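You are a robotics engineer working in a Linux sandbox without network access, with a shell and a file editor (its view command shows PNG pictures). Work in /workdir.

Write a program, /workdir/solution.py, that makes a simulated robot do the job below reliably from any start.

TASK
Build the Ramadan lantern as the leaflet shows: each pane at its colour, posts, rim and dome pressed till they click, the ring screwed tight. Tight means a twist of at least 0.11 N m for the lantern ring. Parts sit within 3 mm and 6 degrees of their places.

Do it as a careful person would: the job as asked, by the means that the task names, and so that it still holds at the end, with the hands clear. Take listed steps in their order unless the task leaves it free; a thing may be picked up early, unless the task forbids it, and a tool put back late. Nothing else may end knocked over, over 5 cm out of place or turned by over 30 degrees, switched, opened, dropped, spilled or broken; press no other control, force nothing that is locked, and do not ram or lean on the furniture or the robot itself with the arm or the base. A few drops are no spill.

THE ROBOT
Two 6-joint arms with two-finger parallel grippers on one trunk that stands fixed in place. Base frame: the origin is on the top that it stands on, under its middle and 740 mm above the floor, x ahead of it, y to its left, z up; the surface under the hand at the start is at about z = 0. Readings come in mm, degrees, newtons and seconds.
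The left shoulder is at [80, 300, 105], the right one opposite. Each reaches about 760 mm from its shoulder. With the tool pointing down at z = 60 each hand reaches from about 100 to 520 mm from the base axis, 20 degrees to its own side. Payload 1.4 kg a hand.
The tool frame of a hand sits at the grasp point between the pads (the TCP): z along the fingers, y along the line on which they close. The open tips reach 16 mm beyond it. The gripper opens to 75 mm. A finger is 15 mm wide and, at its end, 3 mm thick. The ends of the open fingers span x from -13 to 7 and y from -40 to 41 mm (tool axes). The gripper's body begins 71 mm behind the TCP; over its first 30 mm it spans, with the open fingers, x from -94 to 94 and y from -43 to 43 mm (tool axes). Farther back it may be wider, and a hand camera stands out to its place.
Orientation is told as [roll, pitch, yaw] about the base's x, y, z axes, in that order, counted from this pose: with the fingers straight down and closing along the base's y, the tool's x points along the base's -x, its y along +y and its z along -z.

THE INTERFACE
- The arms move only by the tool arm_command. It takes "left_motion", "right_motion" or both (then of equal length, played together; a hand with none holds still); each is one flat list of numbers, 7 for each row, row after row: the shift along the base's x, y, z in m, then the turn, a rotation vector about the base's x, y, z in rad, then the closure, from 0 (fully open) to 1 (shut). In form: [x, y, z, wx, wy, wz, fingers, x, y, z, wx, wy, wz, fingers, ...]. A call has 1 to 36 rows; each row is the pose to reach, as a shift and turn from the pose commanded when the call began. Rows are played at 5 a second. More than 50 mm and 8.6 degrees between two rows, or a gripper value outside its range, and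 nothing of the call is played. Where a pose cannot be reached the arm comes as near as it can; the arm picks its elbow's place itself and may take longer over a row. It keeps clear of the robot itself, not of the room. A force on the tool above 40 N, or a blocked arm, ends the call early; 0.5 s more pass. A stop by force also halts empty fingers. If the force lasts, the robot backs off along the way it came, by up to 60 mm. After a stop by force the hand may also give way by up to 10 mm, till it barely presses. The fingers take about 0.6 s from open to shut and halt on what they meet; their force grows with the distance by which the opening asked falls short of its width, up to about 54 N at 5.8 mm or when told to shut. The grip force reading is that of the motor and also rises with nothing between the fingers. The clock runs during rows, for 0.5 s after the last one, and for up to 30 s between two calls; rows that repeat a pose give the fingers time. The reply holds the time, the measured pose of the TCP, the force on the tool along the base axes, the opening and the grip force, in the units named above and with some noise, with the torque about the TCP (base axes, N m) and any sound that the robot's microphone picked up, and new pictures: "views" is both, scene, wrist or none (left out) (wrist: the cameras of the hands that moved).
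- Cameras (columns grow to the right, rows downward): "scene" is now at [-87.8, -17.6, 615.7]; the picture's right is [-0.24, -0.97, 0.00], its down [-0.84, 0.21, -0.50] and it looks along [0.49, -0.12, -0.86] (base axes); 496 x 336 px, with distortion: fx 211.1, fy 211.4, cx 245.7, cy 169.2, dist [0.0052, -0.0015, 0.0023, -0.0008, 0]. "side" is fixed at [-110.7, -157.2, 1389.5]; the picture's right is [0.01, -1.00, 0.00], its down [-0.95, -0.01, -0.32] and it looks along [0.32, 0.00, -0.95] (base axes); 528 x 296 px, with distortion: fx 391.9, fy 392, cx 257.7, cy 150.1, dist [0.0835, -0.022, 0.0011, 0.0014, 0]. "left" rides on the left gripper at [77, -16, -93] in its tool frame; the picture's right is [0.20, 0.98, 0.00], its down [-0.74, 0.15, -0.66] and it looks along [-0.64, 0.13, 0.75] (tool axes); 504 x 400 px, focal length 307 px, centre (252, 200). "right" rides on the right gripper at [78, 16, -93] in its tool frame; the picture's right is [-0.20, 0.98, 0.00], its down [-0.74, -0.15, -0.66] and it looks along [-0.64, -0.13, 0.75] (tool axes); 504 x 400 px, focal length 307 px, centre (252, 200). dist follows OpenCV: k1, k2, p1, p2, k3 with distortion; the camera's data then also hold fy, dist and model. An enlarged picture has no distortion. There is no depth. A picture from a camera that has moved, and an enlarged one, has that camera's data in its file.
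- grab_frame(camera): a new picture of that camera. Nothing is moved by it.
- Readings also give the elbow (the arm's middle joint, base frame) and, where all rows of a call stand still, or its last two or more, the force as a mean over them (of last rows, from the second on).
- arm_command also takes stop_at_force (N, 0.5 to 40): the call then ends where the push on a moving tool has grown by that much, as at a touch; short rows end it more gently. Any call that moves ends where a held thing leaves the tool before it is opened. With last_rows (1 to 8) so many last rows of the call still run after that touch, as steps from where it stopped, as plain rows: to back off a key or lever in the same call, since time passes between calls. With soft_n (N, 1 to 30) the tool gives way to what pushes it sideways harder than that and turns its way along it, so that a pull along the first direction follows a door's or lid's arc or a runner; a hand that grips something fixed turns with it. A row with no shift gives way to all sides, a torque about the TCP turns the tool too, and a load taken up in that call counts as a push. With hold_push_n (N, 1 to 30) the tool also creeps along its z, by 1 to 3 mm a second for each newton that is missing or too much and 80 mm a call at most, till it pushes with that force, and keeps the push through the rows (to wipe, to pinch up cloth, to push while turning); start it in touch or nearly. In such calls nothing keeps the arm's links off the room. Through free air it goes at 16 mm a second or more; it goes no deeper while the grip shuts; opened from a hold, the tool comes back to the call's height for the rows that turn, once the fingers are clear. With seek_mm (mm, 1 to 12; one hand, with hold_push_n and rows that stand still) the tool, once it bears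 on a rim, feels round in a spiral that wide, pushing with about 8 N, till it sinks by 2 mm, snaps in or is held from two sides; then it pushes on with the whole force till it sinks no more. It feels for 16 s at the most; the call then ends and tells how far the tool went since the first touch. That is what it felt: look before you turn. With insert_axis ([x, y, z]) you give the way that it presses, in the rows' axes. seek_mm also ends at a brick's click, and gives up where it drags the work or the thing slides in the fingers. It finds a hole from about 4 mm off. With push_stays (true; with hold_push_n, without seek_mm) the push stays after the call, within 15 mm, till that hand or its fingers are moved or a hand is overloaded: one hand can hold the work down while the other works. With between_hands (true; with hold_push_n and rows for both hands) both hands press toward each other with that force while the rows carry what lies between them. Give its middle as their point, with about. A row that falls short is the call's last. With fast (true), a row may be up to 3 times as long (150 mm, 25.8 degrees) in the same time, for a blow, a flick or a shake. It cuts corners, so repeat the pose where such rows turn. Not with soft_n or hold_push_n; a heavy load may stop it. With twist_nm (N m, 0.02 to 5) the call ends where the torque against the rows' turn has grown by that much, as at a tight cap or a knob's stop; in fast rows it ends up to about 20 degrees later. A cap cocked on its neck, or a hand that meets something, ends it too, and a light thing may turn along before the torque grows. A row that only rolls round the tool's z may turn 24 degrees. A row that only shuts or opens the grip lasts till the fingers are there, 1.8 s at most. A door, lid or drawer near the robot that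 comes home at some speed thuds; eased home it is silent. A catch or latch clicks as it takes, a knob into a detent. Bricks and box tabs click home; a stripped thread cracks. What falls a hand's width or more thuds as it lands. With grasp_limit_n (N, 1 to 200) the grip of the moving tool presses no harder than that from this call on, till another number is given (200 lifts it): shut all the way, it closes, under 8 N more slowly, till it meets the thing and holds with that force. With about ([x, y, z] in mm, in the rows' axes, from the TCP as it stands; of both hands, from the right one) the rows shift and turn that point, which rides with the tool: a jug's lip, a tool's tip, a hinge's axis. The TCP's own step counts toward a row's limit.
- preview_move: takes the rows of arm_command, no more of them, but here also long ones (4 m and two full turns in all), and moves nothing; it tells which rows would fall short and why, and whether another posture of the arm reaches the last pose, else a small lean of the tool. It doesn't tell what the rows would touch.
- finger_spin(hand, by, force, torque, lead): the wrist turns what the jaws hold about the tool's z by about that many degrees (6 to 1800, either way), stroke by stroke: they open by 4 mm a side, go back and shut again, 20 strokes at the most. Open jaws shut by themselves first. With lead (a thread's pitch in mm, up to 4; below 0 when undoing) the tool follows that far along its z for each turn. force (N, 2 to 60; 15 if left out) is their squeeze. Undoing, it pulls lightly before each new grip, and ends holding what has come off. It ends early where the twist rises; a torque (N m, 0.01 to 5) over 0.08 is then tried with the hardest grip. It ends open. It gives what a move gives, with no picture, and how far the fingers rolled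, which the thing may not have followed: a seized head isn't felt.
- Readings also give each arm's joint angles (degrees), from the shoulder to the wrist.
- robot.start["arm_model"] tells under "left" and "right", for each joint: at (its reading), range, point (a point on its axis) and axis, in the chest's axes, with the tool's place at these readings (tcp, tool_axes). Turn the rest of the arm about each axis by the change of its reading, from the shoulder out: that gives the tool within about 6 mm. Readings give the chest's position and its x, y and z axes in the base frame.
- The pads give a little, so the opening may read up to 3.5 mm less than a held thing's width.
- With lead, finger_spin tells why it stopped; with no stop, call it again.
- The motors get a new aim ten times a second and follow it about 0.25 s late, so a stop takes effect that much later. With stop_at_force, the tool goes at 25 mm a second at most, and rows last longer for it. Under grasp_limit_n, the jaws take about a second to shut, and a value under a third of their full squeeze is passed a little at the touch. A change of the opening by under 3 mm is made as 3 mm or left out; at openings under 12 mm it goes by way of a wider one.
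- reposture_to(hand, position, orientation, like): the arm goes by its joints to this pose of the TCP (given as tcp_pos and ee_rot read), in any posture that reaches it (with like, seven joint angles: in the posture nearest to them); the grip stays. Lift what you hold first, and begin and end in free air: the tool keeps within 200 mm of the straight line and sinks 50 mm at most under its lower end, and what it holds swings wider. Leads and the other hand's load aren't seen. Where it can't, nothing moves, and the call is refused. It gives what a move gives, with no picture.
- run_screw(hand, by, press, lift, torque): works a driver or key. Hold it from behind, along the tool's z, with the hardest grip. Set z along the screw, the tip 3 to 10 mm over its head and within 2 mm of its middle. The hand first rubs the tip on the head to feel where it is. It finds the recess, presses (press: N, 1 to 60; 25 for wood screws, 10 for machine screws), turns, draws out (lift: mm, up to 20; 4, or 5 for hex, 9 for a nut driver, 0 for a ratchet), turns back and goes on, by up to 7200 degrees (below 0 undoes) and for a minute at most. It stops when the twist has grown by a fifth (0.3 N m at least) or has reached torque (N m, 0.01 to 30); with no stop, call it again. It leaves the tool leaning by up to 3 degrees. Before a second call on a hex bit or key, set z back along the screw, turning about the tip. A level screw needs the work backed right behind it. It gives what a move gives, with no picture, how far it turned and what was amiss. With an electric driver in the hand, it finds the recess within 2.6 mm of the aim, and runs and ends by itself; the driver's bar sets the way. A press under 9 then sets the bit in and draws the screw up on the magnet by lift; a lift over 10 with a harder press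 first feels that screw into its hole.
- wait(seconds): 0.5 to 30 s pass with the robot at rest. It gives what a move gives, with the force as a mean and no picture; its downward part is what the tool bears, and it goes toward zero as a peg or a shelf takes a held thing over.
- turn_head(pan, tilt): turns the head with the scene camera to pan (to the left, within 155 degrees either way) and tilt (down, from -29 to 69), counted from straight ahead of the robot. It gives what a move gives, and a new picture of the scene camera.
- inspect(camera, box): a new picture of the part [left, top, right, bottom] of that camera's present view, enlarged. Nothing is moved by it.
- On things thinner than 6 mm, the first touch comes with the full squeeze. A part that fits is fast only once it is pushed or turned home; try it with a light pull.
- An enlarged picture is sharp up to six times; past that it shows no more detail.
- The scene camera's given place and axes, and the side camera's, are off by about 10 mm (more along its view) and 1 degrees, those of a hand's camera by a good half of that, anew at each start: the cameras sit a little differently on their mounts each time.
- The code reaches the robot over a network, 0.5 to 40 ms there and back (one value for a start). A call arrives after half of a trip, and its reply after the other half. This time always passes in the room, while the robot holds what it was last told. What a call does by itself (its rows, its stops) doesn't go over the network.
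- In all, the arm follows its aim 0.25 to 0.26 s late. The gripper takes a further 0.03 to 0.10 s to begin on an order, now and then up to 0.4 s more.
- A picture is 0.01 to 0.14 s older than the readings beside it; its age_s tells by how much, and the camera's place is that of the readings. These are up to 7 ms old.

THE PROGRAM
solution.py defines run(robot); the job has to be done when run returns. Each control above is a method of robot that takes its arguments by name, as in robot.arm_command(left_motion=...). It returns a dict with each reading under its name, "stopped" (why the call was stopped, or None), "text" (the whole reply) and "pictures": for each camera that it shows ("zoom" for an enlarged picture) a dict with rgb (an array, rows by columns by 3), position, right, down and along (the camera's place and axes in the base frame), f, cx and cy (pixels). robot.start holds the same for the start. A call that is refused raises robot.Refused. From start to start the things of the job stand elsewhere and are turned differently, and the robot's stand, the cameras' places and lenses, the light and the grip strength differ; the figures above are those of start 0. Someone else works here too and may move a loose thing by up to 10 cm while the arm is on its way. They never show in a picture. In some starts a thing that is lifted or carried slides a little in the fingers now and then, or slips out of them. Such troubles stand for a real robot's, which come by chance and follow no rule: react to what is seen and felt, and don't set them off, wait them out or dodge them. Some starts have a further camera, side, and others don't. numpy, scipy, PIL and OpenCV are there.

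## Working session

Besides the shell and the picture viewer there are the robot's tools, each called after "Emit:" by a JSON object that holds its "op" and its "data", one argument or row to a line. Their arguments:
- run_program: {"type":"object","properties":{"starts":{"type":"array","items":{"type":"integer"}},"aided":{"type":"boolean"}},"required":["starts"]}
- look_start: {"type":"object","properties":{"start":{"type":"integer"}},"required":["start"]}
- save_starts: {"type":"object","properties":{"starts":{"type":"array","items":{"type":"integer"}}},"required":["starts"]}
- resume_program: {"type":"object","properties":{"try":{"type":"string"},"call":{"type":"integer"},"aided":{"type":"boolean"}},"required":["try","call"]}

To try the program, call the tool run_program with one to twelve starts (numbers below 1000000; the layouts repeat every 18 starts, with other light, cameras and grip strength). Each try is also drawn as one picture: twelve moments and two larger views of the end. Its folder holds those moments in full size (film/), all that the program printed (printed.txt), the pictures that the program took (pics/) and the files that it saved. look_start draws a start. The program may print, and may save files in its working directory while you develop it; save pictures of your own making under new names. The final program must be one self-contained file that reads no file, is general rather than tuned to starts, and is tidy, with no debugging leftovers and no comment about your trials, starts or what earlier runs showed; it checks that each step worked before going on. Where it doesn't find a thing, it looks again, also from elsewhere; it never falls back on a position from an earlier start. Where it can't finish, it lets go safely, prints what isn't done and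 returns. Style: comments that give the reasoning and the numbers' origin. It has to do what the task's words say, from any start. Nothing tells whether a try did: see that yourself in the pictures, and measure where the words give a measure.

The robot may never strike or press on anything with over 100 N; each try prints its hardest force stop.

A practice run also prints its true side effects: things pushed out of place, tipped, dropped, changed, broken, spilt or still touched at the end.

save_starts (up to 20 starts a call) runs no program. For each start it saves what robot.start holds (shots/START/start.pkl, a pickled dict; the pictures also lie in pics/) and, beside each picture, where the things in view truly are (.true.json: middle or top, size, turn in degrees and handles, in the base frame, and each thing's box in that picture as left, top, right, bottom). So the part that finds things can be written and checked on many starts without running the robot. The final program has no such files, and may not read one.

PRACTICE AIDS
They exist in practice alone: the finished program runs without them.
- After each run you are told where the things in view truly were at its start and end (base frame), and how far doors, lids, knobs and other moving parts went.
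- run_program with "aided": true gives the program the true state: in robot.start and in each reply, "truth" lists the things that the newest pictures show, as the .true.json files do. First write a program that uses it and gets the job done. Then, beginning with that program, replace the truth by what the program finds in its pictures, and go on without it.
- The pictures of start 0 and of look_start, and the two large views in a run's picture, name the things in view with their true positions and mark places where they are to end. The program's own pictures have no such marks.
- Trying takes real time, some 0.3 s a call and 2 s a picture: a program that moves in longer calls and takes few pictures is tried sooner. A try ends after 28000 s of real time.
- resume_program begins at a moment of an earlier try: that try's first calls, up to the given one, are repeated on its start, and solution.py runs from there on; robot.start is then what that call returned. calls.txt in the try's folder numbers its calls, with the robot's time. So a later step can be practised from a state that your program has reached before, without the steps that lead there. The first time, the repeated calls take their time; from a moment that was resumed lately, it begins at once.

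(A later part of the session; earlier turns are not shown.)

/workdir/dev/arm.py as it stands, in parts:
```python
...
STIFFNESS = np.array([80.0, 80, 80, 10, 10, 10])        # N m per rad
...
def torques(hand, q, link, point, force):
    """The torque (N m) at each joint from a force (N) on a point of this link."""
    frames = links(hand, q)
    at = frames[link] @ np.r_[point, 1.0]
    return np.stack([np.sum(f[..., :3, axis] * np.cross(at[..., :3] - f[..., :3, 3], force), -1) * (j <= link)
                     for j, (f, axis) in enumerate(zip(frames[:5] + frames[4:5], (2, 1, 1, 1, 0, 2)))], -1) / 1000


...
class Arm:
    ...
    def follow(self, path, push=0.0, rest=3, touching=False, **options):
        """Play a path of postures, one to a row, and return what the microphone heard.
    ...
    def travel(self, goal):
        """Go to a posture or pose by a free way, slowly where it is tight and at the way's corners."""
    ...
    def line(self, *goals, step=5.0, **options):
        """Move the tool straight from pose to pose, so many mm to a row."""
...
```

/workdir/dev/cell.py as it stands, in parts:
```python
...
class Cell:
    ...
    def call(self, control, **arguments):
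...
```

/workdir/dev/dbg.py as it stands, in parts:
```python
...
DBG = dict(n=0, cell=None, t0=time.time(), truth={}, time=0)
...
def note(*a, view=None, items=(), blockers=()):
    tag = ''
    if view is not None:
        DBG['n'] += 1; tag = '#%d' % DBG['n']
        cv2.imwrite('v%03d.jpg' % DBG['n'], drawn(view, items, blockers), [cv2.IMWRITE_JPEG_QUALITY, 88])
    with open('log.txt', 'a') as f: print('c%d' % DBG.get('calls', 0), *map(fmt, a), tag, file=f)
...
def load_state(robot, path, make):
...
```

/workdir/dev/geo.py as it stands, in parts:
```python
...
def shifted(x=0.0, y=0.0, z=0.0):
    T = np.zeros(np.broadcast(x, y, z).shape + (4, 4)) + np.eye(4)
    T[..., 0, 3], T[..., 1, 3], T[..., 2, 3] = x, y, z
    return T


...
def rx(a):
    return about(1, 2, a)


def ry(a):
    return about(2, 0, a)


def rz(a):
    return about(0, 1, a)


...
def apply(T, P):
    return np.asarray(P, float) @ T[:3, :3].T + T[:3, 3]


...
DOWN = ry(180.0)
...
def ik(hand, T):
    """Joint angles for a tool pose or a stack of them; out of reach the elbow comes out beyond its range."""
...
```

```bash
cd /workdir; cat dev/room.py dev/cell.py dev/skills.py
```

```text
# ---------------------------------------------------------------- things, and keeping clear of them

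class Trouble(Exception):
    """A step has not worked."""


class Thing:
    """Something in the room: its model, its pose T (None while unknown) and how unsure that is (mm)."""

    def __init__(self, name, model, T=None, slack=0.0, turns=1):
        self.name, self.model, self.T, self.slack = name, model, T, slack
        self.alike = rz(np.arange(turns) * 360.0 / turns)       # the turns that leave it looking the same
        self.seat = None        # once it is built in: its pose on the base
        self.lumps = [q for q in model if q.normal is None]
        self.points = np.vstack([q.points for q in self.lumps])
        self.middle = (self.points.min(0) + self.points.max(0)) / 2

    def skin(self):
        """Points about 8 mm apart on its edges, which stand for it while it is carried."""
        ends = np.vstack([q.points[ConvexHull(q.points).simplices[:, :2]] for q in self.lumps])
        s = np.linspace(0, 1, 15)[:, None, None]
        points = (s * ends[:, 0] + (1 - s) * ends[:, 1]).reshape(-1, 3)
        return points[np.unique(np.round(points / 8), axis=0, return_index=True)[1]]

    def narrow(self, gaps, centres, radii):
        """Lower the gaps of these balls (centres 3 x n) where this thing is nearer than all before it."""
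        local = self.T[:3, :3].T @ (centres - self.T[:3, 3:])
        near = np.flatnonzero(box_gap(local, self.points) - radii - self.slack < gaps)
        if len(near):
            local = local[:, near]
            gaps[near] = np.minimum(gaps[near], np.min([q.gap(local) for q in self.lumps], 0) - radii[near] - self.slack)


def clearance(arm, postures, opening=None, ignore=(), loaded=True, enough=45.0):
    """For each posture, the least gap (mm) between this arm, with what it holds, and everything else."""
    centres, radii = arm_balls(arm.hand, postures, arm.width if opening is None else opening, arm.load() if loaded else None)
    count, hand = len(centres), slice(ARM_BALLS, None)
    gaps = np.full(centres.shape[:2], enough)
    # The robot itself refuses poses in which the hand folds to within about 20 mm of its own shoulder.
    for k in range(TRUNK_BALLS):
        apart = np.sqrt(np.sum((centres[:, hand] - centres[:, k, None]) ** 2, 2))
        gaps[:, hand] = np.minimum(gaps[:, hand], apart - radii[hand] - radii[k] - 15)
    radii = radii * 1.15 + arm.slack        # the bigger a piece of the arm, the less exactly it is known
    gaps[:, hand] = np.minimum(gaps[:, hand], centres[:, hand, 2] - radii[hand] - arm.cell.floor)
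    gaps, centres, radii = gaps.ravel(), centres.reshape(-1, 3).T.copy(), np.tile(radii, count)
    for thing in arm.cell.obstacles():
        if thing not in ignore:
            thing.narrow(gaps, centres, radii)
    others, sizes = arm.other.balls()
    near = np.flatnonzero(box_gap(centres, np.r_[others - sizes[:, None], others + sizes[:, None]]) - radii - 10 < gaps)
    if len(near):
        gaps[near] = np.minimum(gaps[near], (cdist(others, centres.T[near]) - sizes[:, None]).min(0) - radii[near] - 10)
    return gaps.reshape(count, -1).min(1)


def stride(hand, postures):
    """Length of each step along these postures: that of the TCP, or of a point 300 mm from the turning axis."""
    T = fk(hand, postures)
    cos = (np.einsum('nij,nij->n', T[1:, :3, :3], T[:-1, :3, :3]) - 1) / 2
    return np.maximum(np.linalg.norm(np.diff(T[:, :3, 3], axis=0), axis=1), 300 * np.arccos(np.clip(cos, -1, 1)))


def leg(hand, a, b, step):
    """Postures from a to b, about step mm apart, and how far along each lies."""
    length = stride(hand, np.linspace(a, b, 7)).sum()
    n = int(length / step) + 2
    return np.linspace(a, b, n), np.linspace(0, length, n)


def route(arm, goal, wanted=22.0):
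    """Postures through which the arm gets to the goal, keeping the wanted gap (mm) except near its two ends.

    If the straight way in joint angles is blocked, the shortest way over a cloud of free postures is taken."""
    ends = np.array([arm.joints, goal])
    room = np.minimum(clearance(arm, ends), wanted) - 1.5

    def free(a, b):
        postures, _ = leg(arm.hand, a, b, 10.0)
        away = np.abs(postures[:, None] - ends).max(2)
        return np.all(clearance(arm, postures) > np.minimum((room + 1.2 * away).min(1), wanted))

    if free(*ends):
        return ends
    chance = np.random.default_rng(0)
    for count in (80, 240, 500):
        near = fk(arm.hand, ends[np.arange(count) % 2])
        near[:, :3, 3] += chance.normal((-15, 0, 50), (35, 35, 40), (count, 3)) * chance.uniform(0.3, 1.5, (count, 1))
        near = ik(arm.hand, near)
        between = ends[0] + chance.uniform(0, 1, (count, 1)) * (ends[1] - ends[0]) \
            + chance.normal((0, -12, -5, -8, 0, 0), (15, 15, 15, 20, 12, 15), (count, 6))
        nodes = np.vstack([near, between])
        nodes = nodes[arm.margin(nodes) > 3]
        nodes = np.vstack([ends, nodes[clearance(arm, nodes) > wanted + 3]])
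        length = cdist(nodes * [3, 3, 3, 2, 2, 1], nodes * [3, 3, 3, 2, 2, 1]) + 25
        length[0, 1] = length[1, 0] = np.inf
        known = set()
        for _ in range(300):
            total, before = dijkstra(length, indices=0, return_predecessors=True)
            if np.isinf(total[1]):
                break
            way = [1]
            while way[0]:
                way.insert(0, before[way[0]])
            for i, j in zip(way, way[1:]):
                if (i, j) not in known and not free(nodes[i], nodes[j]):
                    length[i, j] = length[j, i] = np.inf
                    break
                known.add((i, j))
            else:
                return nodes[way]
    if wanted > 8:
        return route(arm, goal, wanted / 2)
    raise Trouble('the %s arm finds no free way' % arm.hand)


def viewpoints(arm, target, distances, count=500, turns=70.0, tilts=(0, 55)):
    """Free postures in which this hand's camera has the target in the clear upper part of its picture."""
    chance = np.random.default_rng(1)
    toward = heading(target[:2] - (60, 300 * SIDE[arm.hand]))
    T = rz(toward + chance.uniform(-turns, turns, count)) @ ry(-chance.uniform(*tilts, count)) \
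        @ rx(chance.uniform(-0.3, 0.3, count) * turns) @ DOWN
    ahead = apply(arm.mount, chance.uniform(*distances, (count, 1)) * unit((0, -0.3, 1)))
    T[:, :3, 3] = target - np.einsum('nij,nj->ni', T[:, :3, :3], ahead)
    postures = ik(arm.hand, T)
    postures = postures[arm.margin(postures) > 5]
    return postures[clearance(arm, postures) > 12] if len(postures) else postures


# ---------------------------------------------------------------- the robot as a whole, and its calibration

MAST = [Piece(None, lathe([(45, 0), (45, 25)], 8), rough=True), Piece(None, block((-22, 22), (-22, 22), (0, 700)), rough=True)]


class Cell:
    """The robot, what it knows of the room, and the pictures by which it has measured its own errors."""

    def __init__(self, robot):
        self.robot, self.things = robot, [Thing('mast', MAST, shifted(-10), 5.0)]
        self.arms = {hand: Arm(self, hand) for hand in SIDE}
        self.left, self.right = self.arms.values()
        self.left.other, self.right.other = self.right, self.left
        self.lens = dict(robot.start['pictures'])
        self.base = Thing('base', base_model(), turns=6)
        self.things.append(self.base)
        self.floor = 100.0      # until the table has been searched, the hands stay above anything on it
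        self.head_error, self.sightings, self.marks = np.zeros(6), [], []

    def obstacles(self):
        return [t for t in self.things if t.T is not None and t not in (self.left.held, self.right.held)]

    def built(self):
        return [t for t in self.things if t.seat is not None]

    def put(self, thing, T):
        """Note where a thing is; what is built into the base goes with it."""
        thing.T, thing.slack = T, 0.0
        for part in self.built():
            part.T = self.base.T @ part.seat

    def call(self, control, **arguments):
        try:
            reply = getattr(self.robot, control)(**arguments)
        except self.robot.Refused as refusal:
            raise Trouble('%s was refused: %s' % (control, refusal))
        if 'left_tcp_pos' in reply:
            for arm in self.arms.values():
                arm.take(reply)
                if arm.held:
                    arm.held.T = arm.T @ arm.grip
        return reply

    def camera(self, name):
        if name == 'scene':
            return camera_pose(self.lens[name]) @ small(self.head_error)
        return self.arms[name].camera(self.arms[name].joints)

    def look(self, name, points=None, border=8.0, box=None):
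        """A picture from this camera, enlarged (up to six times) so that it just shows the points."""
        lens = self.lens[name]
        size = np.array(lens['rgb'].shape[1::-1])
        if points is not None:
            d = apply(inv(self.camera(name)), points)
            depth = np.maximum(d[:, 2:], 30.0)
            low = np.clip((lens['f'] * (d[:, :2] - border) / depth).min(0) + (lens['cx'], lens['cy']), 0, size)
            high = np.clip((lens['f'] * (d[:, :2] + border) / depth).max(0) + (lens['cx'], lens['cy']), 0, size)
            half = size * np.clip(((high - low) / size).max(), 1 / 6, 1) / 2
            middle = np.clip((low + high) / 2, half, size - half)
            box = np.r_[middle - half, middle + half]
        box = [int(round(x)) for x in ((0, 0, *size) if box is None else box)]
        pic = self.call('inspect', camera=name, box=box)['pictures']['zoom']
        if name != 'scene':     # the camera's place has more digits than the tool's reading
            arm = self.arms[name]
            arm.q = ik(name, camera_pose(pic) @ inv(arm.mount))
            if arm.held:
                arm.held.T = arm.T @ arm.grip
        blockers = [b for a in self.arms.values()
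                    for b in arm_blockers(a.hand, a.joints, a.width)[-1 if a.hand == name else 0:]]
        view = View(pic, self.camera(name), blockers)
        view.name = name
        view.readings = None if name == 'scene' else (arm.q, arm.lag, weight_torques(name, arm.q) - arm.push)
        return view

    def posed(self, name, readings, errors):
        """Where a camera was at these readings, if the robot has these errors."""
        if name == 'scene':
            return camera_pose(self.lens[name]) @ small(errors[name])
        q, lag, load = readings
        return self.arms[name].camera(q + misreading(errors[name], lag, load), errors[name])

    def sight(self, view, found, mark):
        """Keep a fitted pose for the calibration: that of a numbered flat thing, or (None) of the hand's own fingers."""
        floor = np.r_[[0.3] * 3, [0.001] * 3]
        weights = np.linalg.cholesky(np.linalg.inv(0.3 * found.cov + np.diag(floor ** 2))).T
        self.sightings.append((view.name, view.readings, inv(view.T) @ found.T, weights, mark))

    def calibrate(self):
        """Find the errors of both arms and the head, and the marks' places, that agree best with all sightings."""
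        def unpack(x):
            return {'left': x[:24], 'right': x[24:48], 'scene': x[48:54]}, x[54:].reshape(-1, 3)

        def misfit(x, sighting):
            errors, marks = unpack(x)
            name, readings, seen, weights, mark = sighting
            if mark is None:
                off = inv(self.arms[name].mount @ small(errors[name][18:]) @ seen)
            else:
                off = inv(self.posed(name, readings, errors) @ seen) @ shifted(*marks[mark][:2]) @ rz(marks[mark][2])
            return weights @ (sixes(off) * np.r_[1, 1, 1, np.radians([1, 1, 1])])

        x = np.r_[self.left.errors, self.right.errors, self.head_error, np.ravel(self.marks)]
        guess = np.r_[ERRORS, ERRORS, np.zeros(6), x[54:]]
        spread = np.r_[SPREAD, SPREAD, 8, 8, 15, 1, 1, 1, np.full(len(x) - 54, 1e3)]
        own = {'left': range(24), 'right': range(24, 48), 'scene': range(48, 54)}
        for _ in range(3):
            H, g = np.diag(spread ** -2.0), (guess - x) / spread ** 2
            for sighting in self.sightings:
                mark = sighting[-1]
                used = [*own[sighting[0]], *([] if mark is None else range(54 + 3 * mark, 57 + 3 * mark))]
                r = misfit(x, sighting)
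                J = np.array([misfit(x + 1e-3 * np.eye(len(x))[k], sighting) - r for k in used]).T / 1e-3
                trust = 1 / (1 + r @ r / 100) if len(self.sightings) > 8 else 1.0
                H[np.ix_(used, used)] += trust * J.T @ J
                g[used] -= trust * J.T @ r
            x = x + np.linalg.solve(H, g)
        errors, marks = unpack(x)
        self.left.errors, self.right.errors, self.head_error, self.marks = *errors.values(), list(marks)
        return [norm(misfit(x, sighting)) for sighting in self.sightings]


def measure_fingers(cell, arm):
    """See where the open fingers are in the hand's own camera, which ties that camera to the fingertips."""
    view = cell.look(arm.hand, box=(126, 60, 378, 260))
    view.blockers = []
    model = hand_model(round(arm.width))
    found = fit([view], model, arm.T, 6, 0.5, search=16, reach=5)
    found = fit([view], model, found.T, 3, 0.5)
    if found.good(0.7):
        cell.sight(view, found, None)
    return found.good(0.7)


def calibrate_arm(cell, arm, base, count):
    """Look at the base from postures as unlike as possible, and learn the arm's errors as the views come in."""
    visited, seen, fingers = [arm.joints], 0, False
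    for _ in range(2 * count):
        choices = viewpoints(arm, apply(base.T, (0, 0, 20)), (190, 400))
        if seen >= count or not len(choices):
            break
        unlike = cdist(choices, visited).min(1)
        visited.append(choices[np.argmax(unlike) if seen else np.argmin(np.abs(unlike - 30))])
        arm.travel(visited[-1])
        fingers = fingers or measure_fingers(cell, arm)
        doubt = 45.0 if seen < 3 else 15.0
        view = cell.look(arm.hand, apply(base.T, base.points), doubt)
        found = fit([view], base.model, base.T, doubt, doubt / 7, search=doubt, reach=7)
        found = fit([view], base.model, found.T, 10, 3)
        if found.good(0.55, 80):
            seen += 1
            cell.sight(view, found, len(cell.marks) - 1)
            cell.calibrate()
            base.T = shifted(*cell.marks[-1][:2]) @ rz(cell.marks[-1][2])
        note('calib', arm.hand, arm.joints, found.share, found.count, cell.marks[-1], view=view, items=[(base.model, found.T)])
    if seen < 3 or not fingers:
        raise Trouble('the %s hand cannot be calibrated' % arm.hand)
    arm.slack = 0.0


# ---------------------------------------------------------------- looking at a part, taking it, bringing it in

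def others(cell, *things):
    """What may stand in the way of a look at these things."""
    return [(t.lumps, t.T) for t in cell.things if t.T is not None and t not in things and t.lumps[0].colour]


def lantern_model(cell):
    """The base with all that is built in. Panes and candle stand loosely, so nothing is measured by them."""
    model = list(cell.base.model)
    for part in cell.built():
        for q in part.model:
            colour = 'gold' if q.colour == 'brass' else q.colour
            model.append(Piece(colour, q.points, q.normal, colour in COLOURS + ('wax', 'white')).placed(part.seat))
    return model


def see_lantern(cell, view, search=0.0):
    return fit([view], lantern_model(cell), cell.base.T, (3, 3, 2), (0.7, 0.7, 1.5), search,
               blockers=others(cell, cell.base, *cell.built()))


def see(arm, thing, search=12.0, shift=(10, 10, 2), tilt=(0.7, 0.7, 10)):
    """Look at a thing with this hand's camera and, if it is about where it was, put its pose right."""
    cell = arm.cell
    view = cell.look(arm.hand, apply(thing.T, thing.points), search + 6)
    found = fit([view], thing.model, thing.T, shift, tilt, search, pose(p=thing.T[:3, 3]), others(cell, thing))
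    note('see', thing.name, found.T, sixes(inv(thing.T) @ found.T), found.share, found.count, view=view, items=[(thing.model, found.T)], blockers=others(cell, thing))
    if found.good(0.45):
        cell.put(thing, found.T)
    return found.good(0.45)


def held_at(point, tilt, pad=(2, 0, 8)):
    """Tool poses that point along a part's x, tilted so far, and have this point of it on this spot of the pads."""
    return shifted(*point) @ ry(-np.asarray(tilt, float)) @ DOWN @ shifted(*-np.array(pad, float))


def ease(arm, poses, opening, ignore):
    """How comfortably the empty arm takes each of these tool poses: joint range to spare plus room."""
    postures = ik(arm.hand, poses)
    spare = arm.margin(postures)
    score = np.full(spare.shape, -np.inf)
    if np.any(spare > 2):
        room = clearance(arm, postures[spare > 2], opening, ignore, loaded=False)
        score[spare > 2] = np.where(room > 0, np.minimum(spare[spare > 2], 14) + np.minimum(room, 12), -np.inf)
    return score


def approach(T, distance):
    """The tool pose so far before a grasp: between straight up and straight back along the fingers."""
    away = np.asarray(Z - 0.6 * T[..., :3, 2])
    out = np.array(T)
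    out[..., :3, 3] += distance * away / np.linalg.norm(away, axis=-1, keepdims=True)
    return out


def choose_grasp(arms, part, grasps, costs, opening, lift, goals, hover):
    """The arm, the turn of the part and the grasp with which both taking it and setting it down are easiest.

    Returns the arm, the part's pose so turned, and the tool's pose on the part."""
    best = (-np.inf,)
    for arm in arms:
        take = (part.T @ part.alike)[:, None] @ grasps
        take = np.min([ease(arm, T, opening, [part]) for T in (take, approach(take, 40), shifted(z=lift) @ take)], 0)
        usable = np.isfinite(take).any(0)
        leave = goals[:, None] @ grasps[usable]
        leave = np.min([ease(arm, T, opening, [part]) for T in (leave, shifted(z=hover) @ leave)], 0)
        # Other things being equal, the wrist is best left unrolled.
        roll = np.abs(ik(arm.hand, (part.T @ part.alike)[:, None] @ grasps[usable])[..., 5])
        score = take[:, usable] + leave.max(0) - costs[usable] - 0.03 * roll
        if score.size and score.max() > best[0]:
            i, j = np.unravel_index(np.argmax(score), score.shape)
            best = (score.max(), arm, part.T @ part.alike[i], grasps[usable][j])
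    if len(best) == 1:
        raise Trouble('no hand can take the %s and bring it to its place' % part.name)
    note('grasp', part.name, best[0], best[1].hand, best[3])
    return best[1:]


def easiest(arm, goals, hover, opening):
    """Of the poses that are all the same for the held part, the one that the arm reaches best."""
    tools = goals @ inv(arm.grip)
    score = np.min([ease(arm, T, opening, [arm.held]) for T in (tools, shifted(z=hover) @ tools)], 0)
    if np.isinf(score.max()):
        raise Trouble('the %s cannot be brought to its place as it is held' % arm.held.name)
    return np.argmax(score - 0.03 * np.abs(ik(arm.hand, tools)[:, 5]))


def take(arm, part, grasp, opening, width, lift, **doubt):
    """Come up to a part, looking at it on the way, close on it and lift it."""
    arm.closure = 1 - opening / FULL_OPENING
    arm.travel(approach(part.T @ grasp, 40))
    if not see(arm, part, **doubt):
        raise Trouble('the %s is not where it was' % part.name)
    arm.line(approach(part.T @ grasp, 14))
    see(arm, part, **{**doubt, 'search': 0})
    arm.line(part.T @ grasp, step=4)
    arm.settle(part.T @ grasp, (2, 0, 8), 1.0, 2)
    before = inv(arm.T) @ part.T
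    note('at grasp', sixes(inv(part.T @ grasp) @ arm.T))
    arm.fingers(0)
    note('closed', arm.width, DBG['last'][arm.hand + '_gripper_force'])
    if not width - 4.0 < arm.width < width + 2.5:
        arm.fingers(opening)
        arm.line(approach(arm.T, 40))
        raise Trouble('the fingers missed the %s' % part.name)
    # The pads have centred the part between them and turned it flat against them.
    meant = inv(grasp)
    off = sixes(before @ grasp)
    arm.held, arm.grip = part, small(off * [1, 0, 1, 0, 1, 0]) @ meant
    arm.line(shifted(z=lift) @ arm.T)
    note('lifted', arm.width)


def measure(arm, around, search=0.0):
    """See the held part and the lantern in the same pictures, so that no error of the arm comes between them.

    The hand's camera sees little of a slide along its line of sight, so the head's helps where it can."""
    cell, part = arm.cell, arm.held
    points = np.vstack([apply(part.T, part.points), apply(cell.base.T, around)])
    views = [cell.look(arm.hand, points)]
    found = see_lantern(cell, views[0], search)
    note('lantern', sixes(inv(cell.base.T) @ found.T), found.share, found.count)
    if found.good(0.4):
        cell.put(cell.base, found.T)
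    second = cell.look('scene', points)
    found = see_lantern(cell, second, 5)
    if found.good(0.5, 60):
        second.place(cell.base.T @ inv(found.T) @ second.T)
        views.append(second)
    held = fit(views, part.model, part.T, (2.5, 0.7, 2.5), (0.8, 3, 0.8), search, arm.T @ shifted(2, 0, 8), others(cell, part))
    note('held', sixes(inv(part.T) @ held.T), held.share, held.count, 'scene', found.share, found.count, 'rel', inv(cell.base.T) @ held.T)
    for v in views: note('  ', view=v, items=[(part.model, held.T), (lantern_model(cell), cell.base.T)], blockers=others(cell, cell.base, part, *cell.built()))
    if held.good(0.3):
        arm.grip, part.T = inv(arm.T) @ held.T, held.T
    return held.good(0.3)


def tool_for(arm, place):
    """The tool pose that has the held part at this pose on the base."""
    return arm.cell.base.T @ place @ inv(arm.grip)


def offset(arm, place):
    """Shift (mm) and turn (degrees) of the held part from this pose on the base."""
    return sixes(inv(arm.cell.base.T @ place) @ arm.T @ arm.grip)


def let_go(arm, opening):
    part = arm.held
    arm.held = None
    arm.fingers(opening)
    arm.line(approach(arm.T, 35))
    return part
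```

```bash
cd /workdir; cat dev/dbg.py dev/tcom.py dev/t11.py dev/t12.py; cat dev/dv.py; ls runs; ls runs/019_start12; cat runs/019_start12/calls.txt | tail -30 | cut -c1-400
```

```text
# ---- dev only
import pickle, time, traceback, os
np.set_printoptions(precision=2, suppress=True, linewidth=200)
DBG = dict(n=0, cell=None, t0=time.time(), truth={}, time=0)
def show(T): return np.r_[T[:3, 3], Rot.from_matrix(T[:3, :3]).as_euler('xyz', degrees=True)]
def fmt(a):
    if isinstance(a, np.ndarray): return str(show(a) if a.shape == (4, 4) else a).replace('  ', ' ').replace('  ', ' ')
    return '%.2f' % a if isinstance(a, float) else str(a)
def drawn(v, items, blockers=()):
    im = np.clip(v.rgb[:, :, ::-1] * 1.25, 0, 255).astype(np.uint8).copy()
    for model, T in items:
        P, n, c = outline(v, model, T, blockers)
        if not len(P): continue
        uv = v.project(apply(T, P)); off, cl = find_edges(v, uv, n, c, 3); kk = v.f / max(60, np.median(v.depth(apply(T, P))))
        for p, o, k in zip(uv, off, cl):
            cv2.circle(im, tuple(np.round(p * 8).astype(int)), 6, (0, 255, 0) if k > 0.17 and abs(o) < max(1.2, .4 * kk) else (255, 0, 255), -1, cv2.LINE_AA, 3)
    return im
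def note(*a, view=None, items=(), blockers=()):
    tag = ''
    if view is not None:
        DBG['n'] += 1; tag = '#%d' % DBG['n']
        cv2.imwrite('v%03d.jpg' % DBG['n'], drawn(view, items, blockers), [cv2.IMWRITE_JPEG_QUALITY, 88])
    with open('log.txt', 'a') as f: print('c%d' % DBG.get('calls', 0), *map(fmt, a), tag, file=f)
_call = Cell.call
def _logged(self, control, **k):
    DBG['calls'] = DBG.get('calls', 0) + 1
    t = time.time(); r = _call(self, control, **k); DBG[control] = DBG.get(control, 0) + time.time() - t; DBG['last'] = r; DBG['time'] = r.get('time', DBG['time'])
    if r.get('truth'):
        DBG['now'] = r['truth']
        for t in (r['truth']['things'] if isinstance(r['truth'], dict) else r['truth']): DBG['truth'][t['name']] = t
    if control == 'arm_command':
        extra = [l for l in r['text'].split('\n') if not l.startswith(('time', 'left_', 'right_', 'chest', 'head', 'right j', 'left j'))]
        if extra or r['stopped']: note('  TEXT', r['stopped'], extra, [k for k in r if not k.startswith(('left', 'right', 'chest', 'head'))])
    return r
Cell.call = _logged
def keepview(v):
    return dict(rgb=v.raw, f=v.f, cx=v.c[0], cy=v.c[1], T=v.T, name=v.name, blockers=[([(q.colour, q.points) for q in m], T) for m, T in v.blockers])
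_vinit = View.__init__
def _vi(self, pic, *a, **k):
    _vinit(self, pic, *a, **k); self.raw = pic['rgb']
View.__init__ = _vi
def truthT(t): return shifted(t['centre'][0], t['centre'][1], t['foot_top_z'][0]) @ rz(t['yaw'])
def run(robot):
    import cProfile, pstats
    pr = cProfile.Profile()
    try: pr.runcall(main, robot)
    except Exception: print(traceback.format_exc()[-900:])
    pstats.Stats(pr, stream=open('prof.txt', 'w')).sort_stats('cumtime').print_stats(45)
    print('real %.0f sim %.0f calls %d arm %.0f pics %.0f' % (time.time() - DBG['t0'], DBG['time'], DBG.get('calls', 0), DBG.get('arm_command', 0), DBG.get('inspect', 0)))
def save_state(cell, name):
    plain = lambda o, keys: {k: getattr(o, k) for k in keys if hasattr(o, k)}
    st = dict(calls=DBG['calls'], cell=plain(cell, ('lens', 'floor', 'head_error', 'sightings', 'marks', 'colours')),
              arms={h: dict(plain(a, ('errors', 'slack', 'lag', 'side', 'sag', 'closure', 'grip', 'push', 'aim', 'mount', 'q')), held=cell.things.index(a.held) if a.held else None) for h, a in cell.arms.items()},
              things=[dict(plain(t, ('name', 'T', 'slack', 'seat')), pts=t.points) for t in cell.things])
    pickle.dump(st, open('state_%s.pkl' % name, 'wb')); print('state', name, DBG['calls'], 'sim', DBG['time'])
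def load_state(robot, path, make):
    st = pickle.load(open(path, 'rb')); robot.start['pictures'] = st['cell']['lens']; DBG['calls'] = st['calls']
    if 'left_tcp_pos' not in robot.start: print('no readings in start')
    cell = Cell(robot); cell.__dict__.update(st['cell']); make(cell, st)
    for t, d in zip(cell.things, st['things']):
        assert t.name == d['name'], (t.name, d['name']); t.T, t.slack, t.seat = d['T'], d['slack'], d['seat']
    for h, a in cell.arms.items():
        a.__dict__.update(st['arms'][h]); a.held = None if a.held is None else cell.things[a.held]
    return cell
def make(cell, st=None):
    wall=lambda x,y:Thing('wall',[Piece(None,block(x,y,(0,900)))],np.eye(4),3)
    cell.things+=[wall((548,900),(-900,900)),wall((-100,900),(465,900)),wall((-100,900),(-900,-620)),wall((425,900),(-900,-160))]
    cell.colours=('blue','red','green')*2; cell.base.model=base_model(cell.colours)
    cell.panes=[Thing(c+' pane',pane_model(c),turns=2) for c in ('red','red','green','green','blue','blue')]
    cell.posts=[Thing('post',POST,turns=24) for _ in range(6)]
    cell.candle,cell.rim,cell.dome,cell.crown,cell.ring=Thing('candle',CANDLE,turns=24),Thing('rim',RIM,turns=6),Thing('dome',dome_model(),turns=6),Thing('crown',CROWN,turns=24),Thing('ring',ring_model(),turns=2)
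    cell.racks=[Thing('pane rack',PANE_RACK),Thing('post rack',POST_RACK)]
    cell.things+=cell.panes+cell.posts+[cell.candle,cell.rim,cell.dome,cell.crown,cell.ring]+cell.racks
def park(a): a.travel(shifted(230,300*SIDE[a.hand],240)@ry(-25)@DOWN)
def setup(robot):
    cell=Cell(robot); make(cell); tr=robot.start['truth']; tr=tr['things'] if isinstance(tr,dict) else tr
    by=lambda n:sorted([t for t in tr if n in t['name']],key=lambda t:-t['centre'][1])
    for p,t in zip(cell.panes+cell.posts,by('pane')+by('post')): p.T=truthT(t)
    for p in (cell.base,cell.candle,cell.rim,cell.crown): p.T=truthT(by(p.name)[0])
    for r,ps,a in zip(cell.racks,(cell.panes,cell.posts),(10,-2)): r.T=shifted(*np.mean([p.T[:2,3] for p in ps],0))@rz(a)
    cell.dome.T=shifted(290,-255); cell.ring.T=shifted(292,-411,10.4)@rz(146)@rx(-99); cell.dome.slack=cell.ring.slack=15
    cell.lens['scene']=cell.call('turn_head',pan=0,tilt=54)['pictures']['scene']
    for a in cell.arms.values(): park(a)
    base=cell.base; bt=base.T; cell.marks.append(np.r_[bt[:2,3],heading(bt[:,0])])
    v=cell.look('scene',apply(bt,base.points),30); F=fit([v],base.model,bt,20,2,search=30,reach=6); F=fit([v],base.model,F.T,10,2); cell.sight(v,F,0)
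    for a in (cell.left,cell.right): calibrate_arm(cell,a,base,6); park(a)
    print(np.array(cell.calibrate())); print(cell.marks,show(bt)); cell.floor=0
    save_state(cell,'calib'); return cell
def make(cell, st=None):
    wall=lambda x,y:Thing('wall',[Piece(None,block(x,y,(0,900)))],np.eye(4),3)
    cell.things+=[wall((548,900),(-900,900)),wall((-100,900),(465,900)),wall((-100,900),(-900,-620)),wall((425,900),(-900,-160))]
    cell.colours=('blue','red','green')*2; cell.base.model=base_model(cell.colours)
    cell.panes=[Thing(c+' pane',pane_model(c),turns=2) for c in ('red','red','green','green','blue','blue')]
    cell.posts=[Thing('post',POST,turns=24) for _ in range(6)]
    cell.candle,cell.rim,cell.dome,cell.crown,cell.ring=Thing('candle',CANDLE,turns=24),Thing('rim',RIM,turns=6),Thing('dome',dome_model(),turns=6),Thing('crown',CROWN,turns=24),Thing('ring',ring_model(),turns=2)
    cell.racks=[Thing('pane rack',PANE_RACK),Thing('post rack',POST_RACK)]
    cell.things+=cell.panes+cell.posts+[cell.candle,cell.rim,cell.dome,cell.crown,cell.ring]+cell.racks
def park(a): a.travel(shifted(230,300*SIDE[a.hand],240)@ry(-25)@DOWN)
def setup(robot):
    cell=Cell(robot); make(cell); tr=robot.start['truth']; tr=tr['things'] if isinstance(tr,dict) else tr
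    by=lambda n:sorted([t for t in tr if n in t['name']],key=lambda t:-t['centre'][1])
    for p,t in zip(cell.panes+cell.posts,by('pane')+by('post')): p.T=truthT(t)
    for p in (cell.base,cell.candle,cell.rim,cell.crown): p.T=truthT(by(p.name)[0])
    for r,ps,a in zip(cell.racks,(cell.panes,cell.posts),(10,-2)): r.T=shifted(*np.mean([p.T[:2,3] for p in ps],0))@rz(a)
    cell.dome.T=shifted(290,-255); cell.ring.T=shifted(292,-411,10.4)@rz(146)@rx(-99); cell.dome.slack=cell.ring.slack=15
    cell.lens['scene']=cell.call('turn_head',pan=0,tilt=54)['pictures']['scene']
    for a in cell.arms.values(): park(a)
    base=cell.base; bt=base.T; cell.marks.append(np.r_[bt[:2,3],heading(bt[:,0])])
    v=cell.look('scene',apply(bt,base.points),30); F=fit([v],base.model,bt,20,2,search=30,reach=6); F=fit([v],base.model,F.T,10,2); cell.sight(v,F,0)
    for a in (cell.left,cell.right): calibrate_arm(cell,a,base,6); park(a)
    print(np.array(cell.calibrate())); print(cell.marks,show(bt)); cell.floor=0
    save_state(cell,'calib'); return cell
def main(robot):
    cell=setup(robot); data={}; a=cell.right
    for name,centre,size in (('dome',(290,-255,45),50),('ring',(282,-426,8),30)):
        centre=np.array(centre,float); C=viewpoints(a,centre,(140,200),1500,turns=90,tilts=(-10,70)); vis=[]
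        for k in range(5):
            eye=np.array([unit(a.camera(q)[:3,3]-centre) for q in C])
            i=np.argmax(cdist(eye,vis).min(1)) if vis else np.argmin(eye[:,2]); vis.append(eye[i])
            a.travel(C[i]); v=cell.look(a.hand,centre+block(*[(-size,size)]*3),2); data.setdefault(name,[]).append(keepview(v))
    pickle.dump(data,open('data.pkl','wb'))
    park(a); save_state(cell,'looked')
    base=cell.base
    grasps=held_at((0,(WELL_SIDE+BASE_SIDE)/2,BASE_TOP-7),[0,8],(0,0,16))
    goal=shifted(250,-15)@rz(heading(base.T[:,0]))
    G=base.alike[:,None]@grasps
    sc=np.min([ease(a,T@G,66,[base]) for T in (base.T,goal,shifted(z=40)@base.T)],0)-0.03*np.abs(ik('right',goal@G)[...,5]); print(sc)
    g=G.reshape(-1,4,4)[np.argmax(sc)]
    take(a,base,g,66,49.6,0)
    v=cell.look('right',apply(base.T,base.points)); note('gripped',view=v)
    for f in (0,4,8,12):
        T=a.T if f==0 else T
        a.line(shifted(z=3)@T,push=torques('right',a.joints,5,a.grip[:3,3],f*Z),touching=True); note('lift',f,sixes(inv(base.T@inv(a.grip))@a.T),a.T[2,3]-T[2,3],DBG['last']['right_contact_force'],DBG['last'].get('right_mean force'))
        v=cell.look('right',apply(base.T,base.points)); F=fit([v],base.model,base.T); note('base',F.T,F.share,view=v)
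    a.line(T,touching=True)
def main(robot):
    cell=load_state(robot,'/workdir/runs/017_start12/state_looked.pkl',make); a=cell.right
    cell.dome.T=shifted(292,-255.3)@rz(58); cell.ring.T=shifted(300,-406.5,13.3)@rz(142)@rx(-102); cell.dome.slack=cell.ring.slack=0
    base=cell.base
    grasps=held_at((0,(WELL_SIDE+BASE_SIDE)/2,BASE_TOP-7),[0,8],(0,0,16))
    goal=shifted(250,-15)@rz(heading(base.T[:,0]))
    G=base.alike[:,None]@grasps
    sc=np.min([ease(a,T@G,66,[base]) for T in (base.T,goal,shifted(z=40)@base.T)],0)-0.03*np.abs(ik('right',goal@G)[...,5])
    g=G.reshape(-1,4,4)[np.argmax(sc)]
    take(a,base,g,66,52.5,0); T=a.T; B=base.T
    for f in (0,3,6,9,12,15):
        a.line(shifted(z=3)@T,push=torques('right',a.joints,5,a.grip[:3,3],f*Z),touching=True); note('lift',f,sixes(inv(T)@a.T),a.T[2,3]-T[2,3],DBG['last']['right_contact_force'],DBG['last'].get('right_mean force'))
        note('  aim-read',ik('right',a.aim)-a.q,a.aim[:3,3]-fk('right',a.q)[:3,3],a.push,a.q,a.width)
        v=cell.look('right',apply(base.T,base.points)); F=fit([v],base.model,base.T); note('base',F.T,sixes(inv(base.T)@F.T),F.share,view=v)
        if a.T[2,3]-T[2,3]>5: break
    a.line(T,touching=True)
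# offline helpers
import json, pickle, glob, sys, os, time
for _f in ('geo','see','body','makers'): exec(compile(open(f'/workdir/dev/{_f}.py').read(),_f,'exec'))
np.set_printoptions(precision=2,suppress=True,linewidth=170)
def camT(p): return pose(Rot.from_matrix(np.array([p['right'],p['down'],p['along']],float).T).as_matrix(),p['position'])
def mkview(p,blockers=()):
    v=View(p,camT(p),blockers); v.raw=p['rgb']; return v
def load(f,blockers=()):
    f=f[:-4] if f.endswith('.png') else f
    p=json.load(open(f+'.json')); p['rgb']=cv2.imread(f+'.png')[:,:,::-1]; return mkview(p,blockers)
def draw(v,items,blockers=(),gain=1.3,sc=1):
    im=np.clip(getattr(v,'raw',v.rgb)[:,:,::-1]*gain,0,255).astype(np.uint8).copy()
    if sc!=1: im=cv2.resize(im,None,fx=sc,fy=sc,interpolation=cv2.INTER_CUBIC)
    for model,T in items:
        X,n,c=outline(v,model,T,blockers)
        if not len(X): continue
        uv=v.project(apply(T,X)); off,cl=find_edges(v,uv,n,c,3); kk=v.f/max(60,np.median(v.depth(apply(T,X))))
        for p,o,k in zip(uv,off,cl):
            cv2.circle(im,tuple(np.round(((p+0.5)*sc-0.5)*8).astype(int)),6,(0,255,0) if k>0.17 and abs(o)<max(1.2,.4*kk) else (255,0,255),-1,cv2.LINE_AA,3)
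    return im
def mont(ims,cols,out='/workdir/tmp/a.png'):
    H=max(i.shape[0] for i in ims); W=max(i.shape[1] for i in ims); rows=(len(ims)+cols-1)//cols
    M=np.zeros((rows*H,cols*W,3),np.uint8)
    for k,i in enumerate(ims): M[k//cols*H:k//cols*H+i.shape[0],k%cols*W:k%cols*W+i.shape[1]]=i
    cv2.imwrite(out,M)
def show(T): return np.r_[T[:3,3],Rot.from_matrix(T[:3,:3]).as_euler('xyz',degrees=True)]
def readT(r,h):
    a=r[h+'_ee_rot']; return shifted(*r[h+'_tcp_pos'])@rz(a[2])@ry(a[1])@rx(a[0])@DOWN
def dims(maker,d,items,free,bias=False,it=4,width=0.6):
    """items: dict(T, obs=[(view,args,blockers)], sig); joint fit of the named dims and all poses"""
    src=open('/workdir/dev/see.py').read(); i=src.index('def outline'); j=src.index('def find_edges')
    src=src[i:j].replace('def outline','def outline2').replace('q.points[i]','q.ext[i]').replace('q.points[j]','q.ext[j]').replace('np.zeros((0, 3))','np.zeros((0,NX))')
    ns=dict(globals()); ns['NX']=3+3*len(free); exec(src,ns); d=dict(d); bi=0.0
    for item in items: item.setdefault('T0',item['T'])
    for rnd in range(it):
        m=len(free)+1; H=np.eye(m)*0.05; g=np.zeros(m); H[-1,-1]=0.05 if bias else 1e9; back=[]; rs=[]; cache={}
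        for item in items:
            T=item['T']; S=item.get('sig',(15,5)); As=[];Bs=[];ws=[];os_=[]
            for v,args,bl in item['obs']:
                if args not in cache:
                    M=maker(d,*args); Ms=[maker({**d,k:d[k]+0.01},*args) for k in free]
                    for n,q in enumerate(M): q.ext=np.hstack([q.points]+[(mm[n].points-q.points)/0.01 for mm in Ms])
                    cache[args]=M
                k=v.f/v.depth(T[:3,3])
                E,n,c=ns['outline2'](v,cache[args],T,bl,3.0)
                if len(E)<5: continue
                Xp=E[:,:3]; P=apply(T,Xp); uv=v.project(P); off,cl=find_edges(v,uv,n,c,max(3,k*width*2)); off=off-bi
                dd=(P-v.o)@v.R; dP=v.f/dd[:,2:]*(np.c_[n,-np.sum(n*dd[:,:2],1)/dd[:,2]]@v.R.T)@T[:3,:3]
                As.append(np.c_[dP,np.cross(Xp,dP)]); Bs.append(np.c_[np.einsum('nkj,nj->nk',E[:,3:].reshape(len(E),-1,3),dP),np.ones(len(E))])
                ws.append(ramp(cl,0.12,0.4)/(1+(off/max(0.8,width*k))**2)**2); os_.append(off); rs.append(off[cl>0.3])
            if not As: back.append(None); continue
            A=np.vstack(As);Bm=np.vstack(Bs);w=np.concatenate(ws);off=np.concatenate(os_)
            s=np.r_[np.broadcast_to(S[0],3),np.radians(np.broadcast_to(S[1],3))]; x0=sixes(inv(item['T0'])@T); x0[3:]=np.radians(x0[3:])
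            AA=np.linalg.inv(A.T@(A*w[:,None])+np.diag(s**-2.)); AB=A.T@(Bm*w[:,None]); Ar=A.T@(w*off)-x0/s**2
            H+=Bm.T@(Bm*w[:,None])-AB.T@AA@AB; g+=Bm.T@(w*off)-AB.T@AA@Ar; back.append((AA,AB,Ar))
        dx=np.linalg.solve(H,g)
        for k,e in zip(free,dx): d[k]+=e
        bi+=dx[-1]
        for item,b in zip(items,back):
            if b: x=b[0]@(b[2]-b[1]@dx); item['T']=item['T']@pose(turn(x[3:]),x[:3])
    print({k:round(float(d[k]),2) for k in free},'bias %.2f'%bi,'mad %.2f'%np.median(np.abs(np.concatenate(rs))),'sd',np.sqrt(np.diag(np.linalg.inv(H)))[:-1])
    return d
def unkeep(k):
    v=View(k,k['T'],[([Piece(c,p,rough=True) for c,p in m],T) for m,T in k['blockers']]); v.raw=k['rgb']; v.name=k['name']; return v
def truthT(t): return shifted(t['centre'][0], t['centre'][1], t['foot_top_z'][0]) @ rz(t['yaw'])
002_start0
003_start0
004_start0
005_start0
006_start12
007_start9
008_start0
009_start0
010_start6
011_start10
012_start0
012_start11
012_start5
013_start1
014_start10
014_start12
014_start13
014_start15
014_start17
014_start3
014_start4
014_start7
015_start12
016_start12
017_start12
018_start12
019_start12
calls.txt
film
film.png
log.txt
pics
printed.txt
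prof.txt
solution.py
v001.jpg
v002.jpg
v003.jpg
v004.jpg
v005.jpg
v006.jpg
v007.jpg
v008.jpg
51 223.9 s arm_command
52 223.9 s inspect
53 243.6 s arm_command
54 243.6 s inspect
55 255.8 s arm_command
56 255.8 s inspect
57 260.6 s arm_command
58 264.9 s arm_command
59 264.9 s inspect
60 270.4 s arm_command
61 275.0 s arm_command
62 275.0 s inspect
63 277.5 s arm_command
64 277.5 s inspect
65 279.5 s arm_command
66 285.6 s arm_command
67 287.0 s arm_command
68 288.3 s arm_command
69 288.3 s inspect
70 289.7 s arm_command
71 289.7 s inspect
72 291.1 s arm_command
73 291.1 s inspect
74 292.5 s arm_command
75 292.6 s inspect
76 293.9 s arm_command
77 294.0 s inspect
78 295.4 s arm_command
79 295.4 s inspect
80 296.8 s arm_command
```

```bash
cd /workdir; cat runs/019_start12/log.txt; cat runs/019_start12/printed.txt | head -40
```

```text
c62 see base [ 339.09 -110.17 -0.57 0.15 0.3 -87.48] [ 0.11 0.7 -0.57 0.15 0.3 -0.03] 0.83 349 #1
c64 see base [ 339.42 -109.11 -0.19 0.23 0.36 -87.36] [-1.05 0.37 0.37 0.08 0.06 0.12] 0.79 359 #2
c65 at grasp [ 0.46 -0.29 -0.03 0.46 -0.1 0.07] 
c66 closed 51.60 51.50 
c67 lifted 51.60 
c68 lift 0 [ 0.57 -0.3 0.08 0.11 0.15 -0.01] -0.08 [-1.8, -1.2, -4.4] [-1.73, -1.53, -3.7] 
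c68   aim-read [ 0.16 -0.66 -0.97 0.47 -0.08 -0.43] [2.18 3.36 7.51] [0. 0. 0. 0. 0. 0.] [41.68 25.96 92.12 61.13 -3.06 -3.89] 51.60 
c69 base [ 338.8 -109.69 -0.29 0.03 0.27 -87.34] [-1.1 -0.49 0.26 -0.68 0.76 -0.16] 0.82 #3
c70 lift 3 [ 1.09 -0.01 -0.15 0.08 0.25 -0.05] 0.14 [-2.4, -1.3, -3.8] [-2.22, -0.3, -4.22] 
c70   aim-read [-0.04 -1.23 -1.41 1.15 -0.06 -0.41] [ 2.88 2.37 12.78] [ 0. -0.95 -0.6 0.14 -0.1 0. ] [41.48 25.82 92.09 61.3 -3.06 -3.88] 51.30 
c71 base [ 338.04 -109.89 -0.19 -0.59 0.24 -87.56] [-0.9 -0.79 -0.02 -1.13 0.74 -0.35] 0.83 #4
c72 lift 6 [-2.09 0.02 -4.1 -0.01 -0.18 0.13] 4.12 [-0.6, 2.1, -3.8] [-2.02, 1.4, -4.7] 
c72   aim-read [-0.34 -1.92 -0.75 1.37 -0.55 -0.19] [ 2.13 -2.77 14.49] [ 0. -1.89 -1.19 0.28 -0.2 0. ] [41.39 25.79 90.97 61.95 -3.1 -4. ] 49.90 
c73 base [ 338.79 -109.51 1.57 -2.69 0.19 -88.63] [ 0.53 -2.54 -1.97 -3.62 0.43 -1.25] 0.82 #5
c74 lift 9 [-1.98 0.16 -5.04 0.02 -0.48 0.16] 5.06 [1.6, 2.6, -6.0] [0.62, 3.5, -5.33] 
c74   aim-read [-0.44 -2.26 -0.32 1.87 -0.88 0.53] [ 0.45 -7.02 15.11] [ 0. -2.87 -1.81 0.4 -0.3 0.01] [41.44 25.39 91.3 61.72 -3.22 -3.95] 49.60 
c75 base [ 338.59 -109.24 2.17 -3.01 0.34 -88.75] [ 0.72 -2.88 -2.25 -4.13 0.38 -1.39] 0.83 #6
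c76 lift 12 [-1.49 0.2 -4.47 -0.03 -0.35 0.17] 4.49 [0.0, 1.3, -1.9] [-0.43, 1.32, -2.26] 
c76   aim-read [-0.43 -2.12 -0.73 2.87 -1.57 0.54] [-0.03 -9.98 16.58] [ 0. -3.83 -2.43 0.52 -0.4 0.01] [41.43 25.44 91.23 61.85 -3.21 -3.93] 49.60 
c77 base [ 338.05 -109.59 1.55 -3.14 0.21 -88.76] [ 0.77 -2.87 -2.3 -4.18 0.33 -1.41] 0.82 #7
c78 lift 15 [-1.37 0.07 -4.24 -0.09 -0.3 0.08] 4.25 [-0.4, 1.3, -3.4] [-0.12, 2.0, -2.97] 
c78   aim-read [-0.39 -2.58 -1.19 3.74 -2.25 0.42] [ 0.29 -11.94 21.51] [ 0. -4.77 -3.03 0.65 -0.5 0.02] [41.39 25.39 91.23 61.89 -3.21 -3.8 ] 49.60 
c79 base [ 337.97 -109.72 1.3 -3.26 0.19 -88.71] [ 0.79 -2.92 -2.31 -4.24 0.3 -1.4 ] 0.81 #8
real 69 sim 297 calls 80 arm 53 pics 6
```

View /workdir/runs/019_start12/film.png

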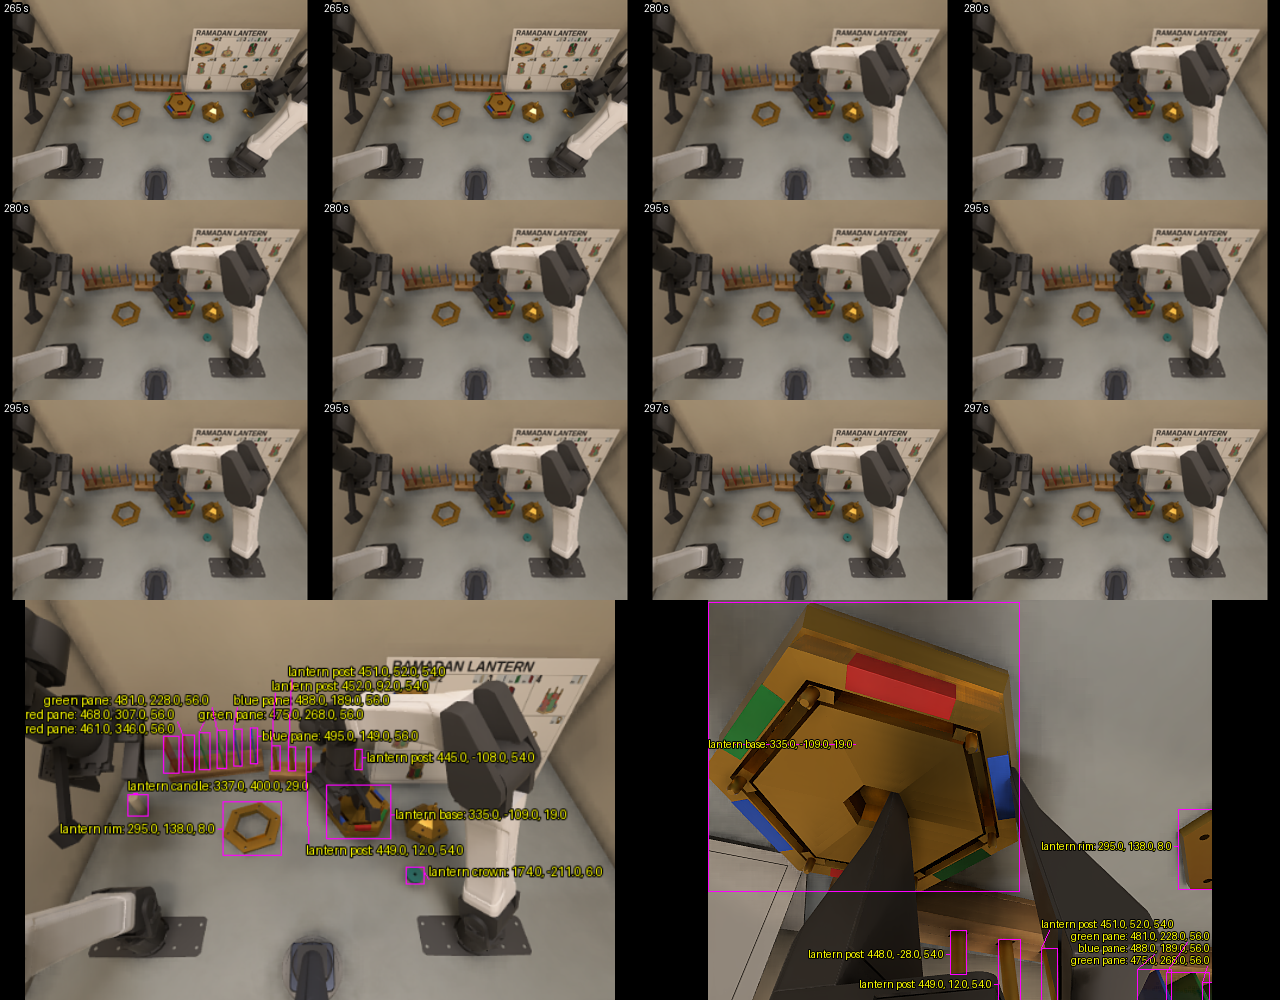

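```bash
cd /workdir; cat > dev/t13.py <<'E'
def main(robot):
    cell=load_state(robot,'/workdir/runs/017_start12/state_looked.pkl',make); a=cell.right
    cell.dome.T=shifted(292,-255.3)@rz(58); cell.ring.T=shifted(300,-406.5,13.3)@rz(142)@rx(-102); cell.dome.slack=cell.ring.slack=0
    a.closure=1.0
    def rep(*t): L=DBG['last']; note(*t,'tip',apply(a.T,(1,0,16)),'lead',ik('right',a.aim)-a.q,'F',np.array(L.get('right_mean force') or L['right_contact_force']),np.array(L['right_ft_torque']))
    for tilt in (12,35):
        G=shifted(225,-75,0)@rz(50)@ry(-tilt)@DOWN@shifted(-1,0,-16)
        a.travel(shifted(z=25)@G); rep('above')
        a.line(shifted(z=6)@G); rep('6')
        a.line(shifted(z=-3)@G,touching=True); rep('-3')
        q=a.joints
        for f in (5,10,15,20,25,30,20,10,0):
            a.follow(q,push=torques('right',q,5,(1,0,16),-f*Z),touching=True); rep('f',f,'want',np.degrees(a.push/STIFFNESS))
            if f==20: cell.call('wait',seconds=2); rep('wait')
        a.line(shifted(z=25)@G,touching=True); rep('up')
    G=shifted(225,-75,0)@rz(50)@ry(-12)@DOWN@shifted(-1,0,-16)
    a.travel(shifted(z=25)@G); a.line(shifted(z=3)@G); rep('3')
    r=cell.call('arm_command',right_motion=[0,0,0,0,0,0,1.]*15,hold_push_n=20,insert_axis=[0,0,-1]); rep('hold'); note(r['text'])
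    r=cell.call('wait',seconds=1); rep('wait')
    r=cell.call('arm_command',right_motion=[0,0,0.02,0,0,0,1.]*3); rep('up')
E
./build.sh geo.py see.py body.py parts.py room.py arm.py cell.py skills.py dbg.py tcom.py t13.py
```

```text
(no output)
```

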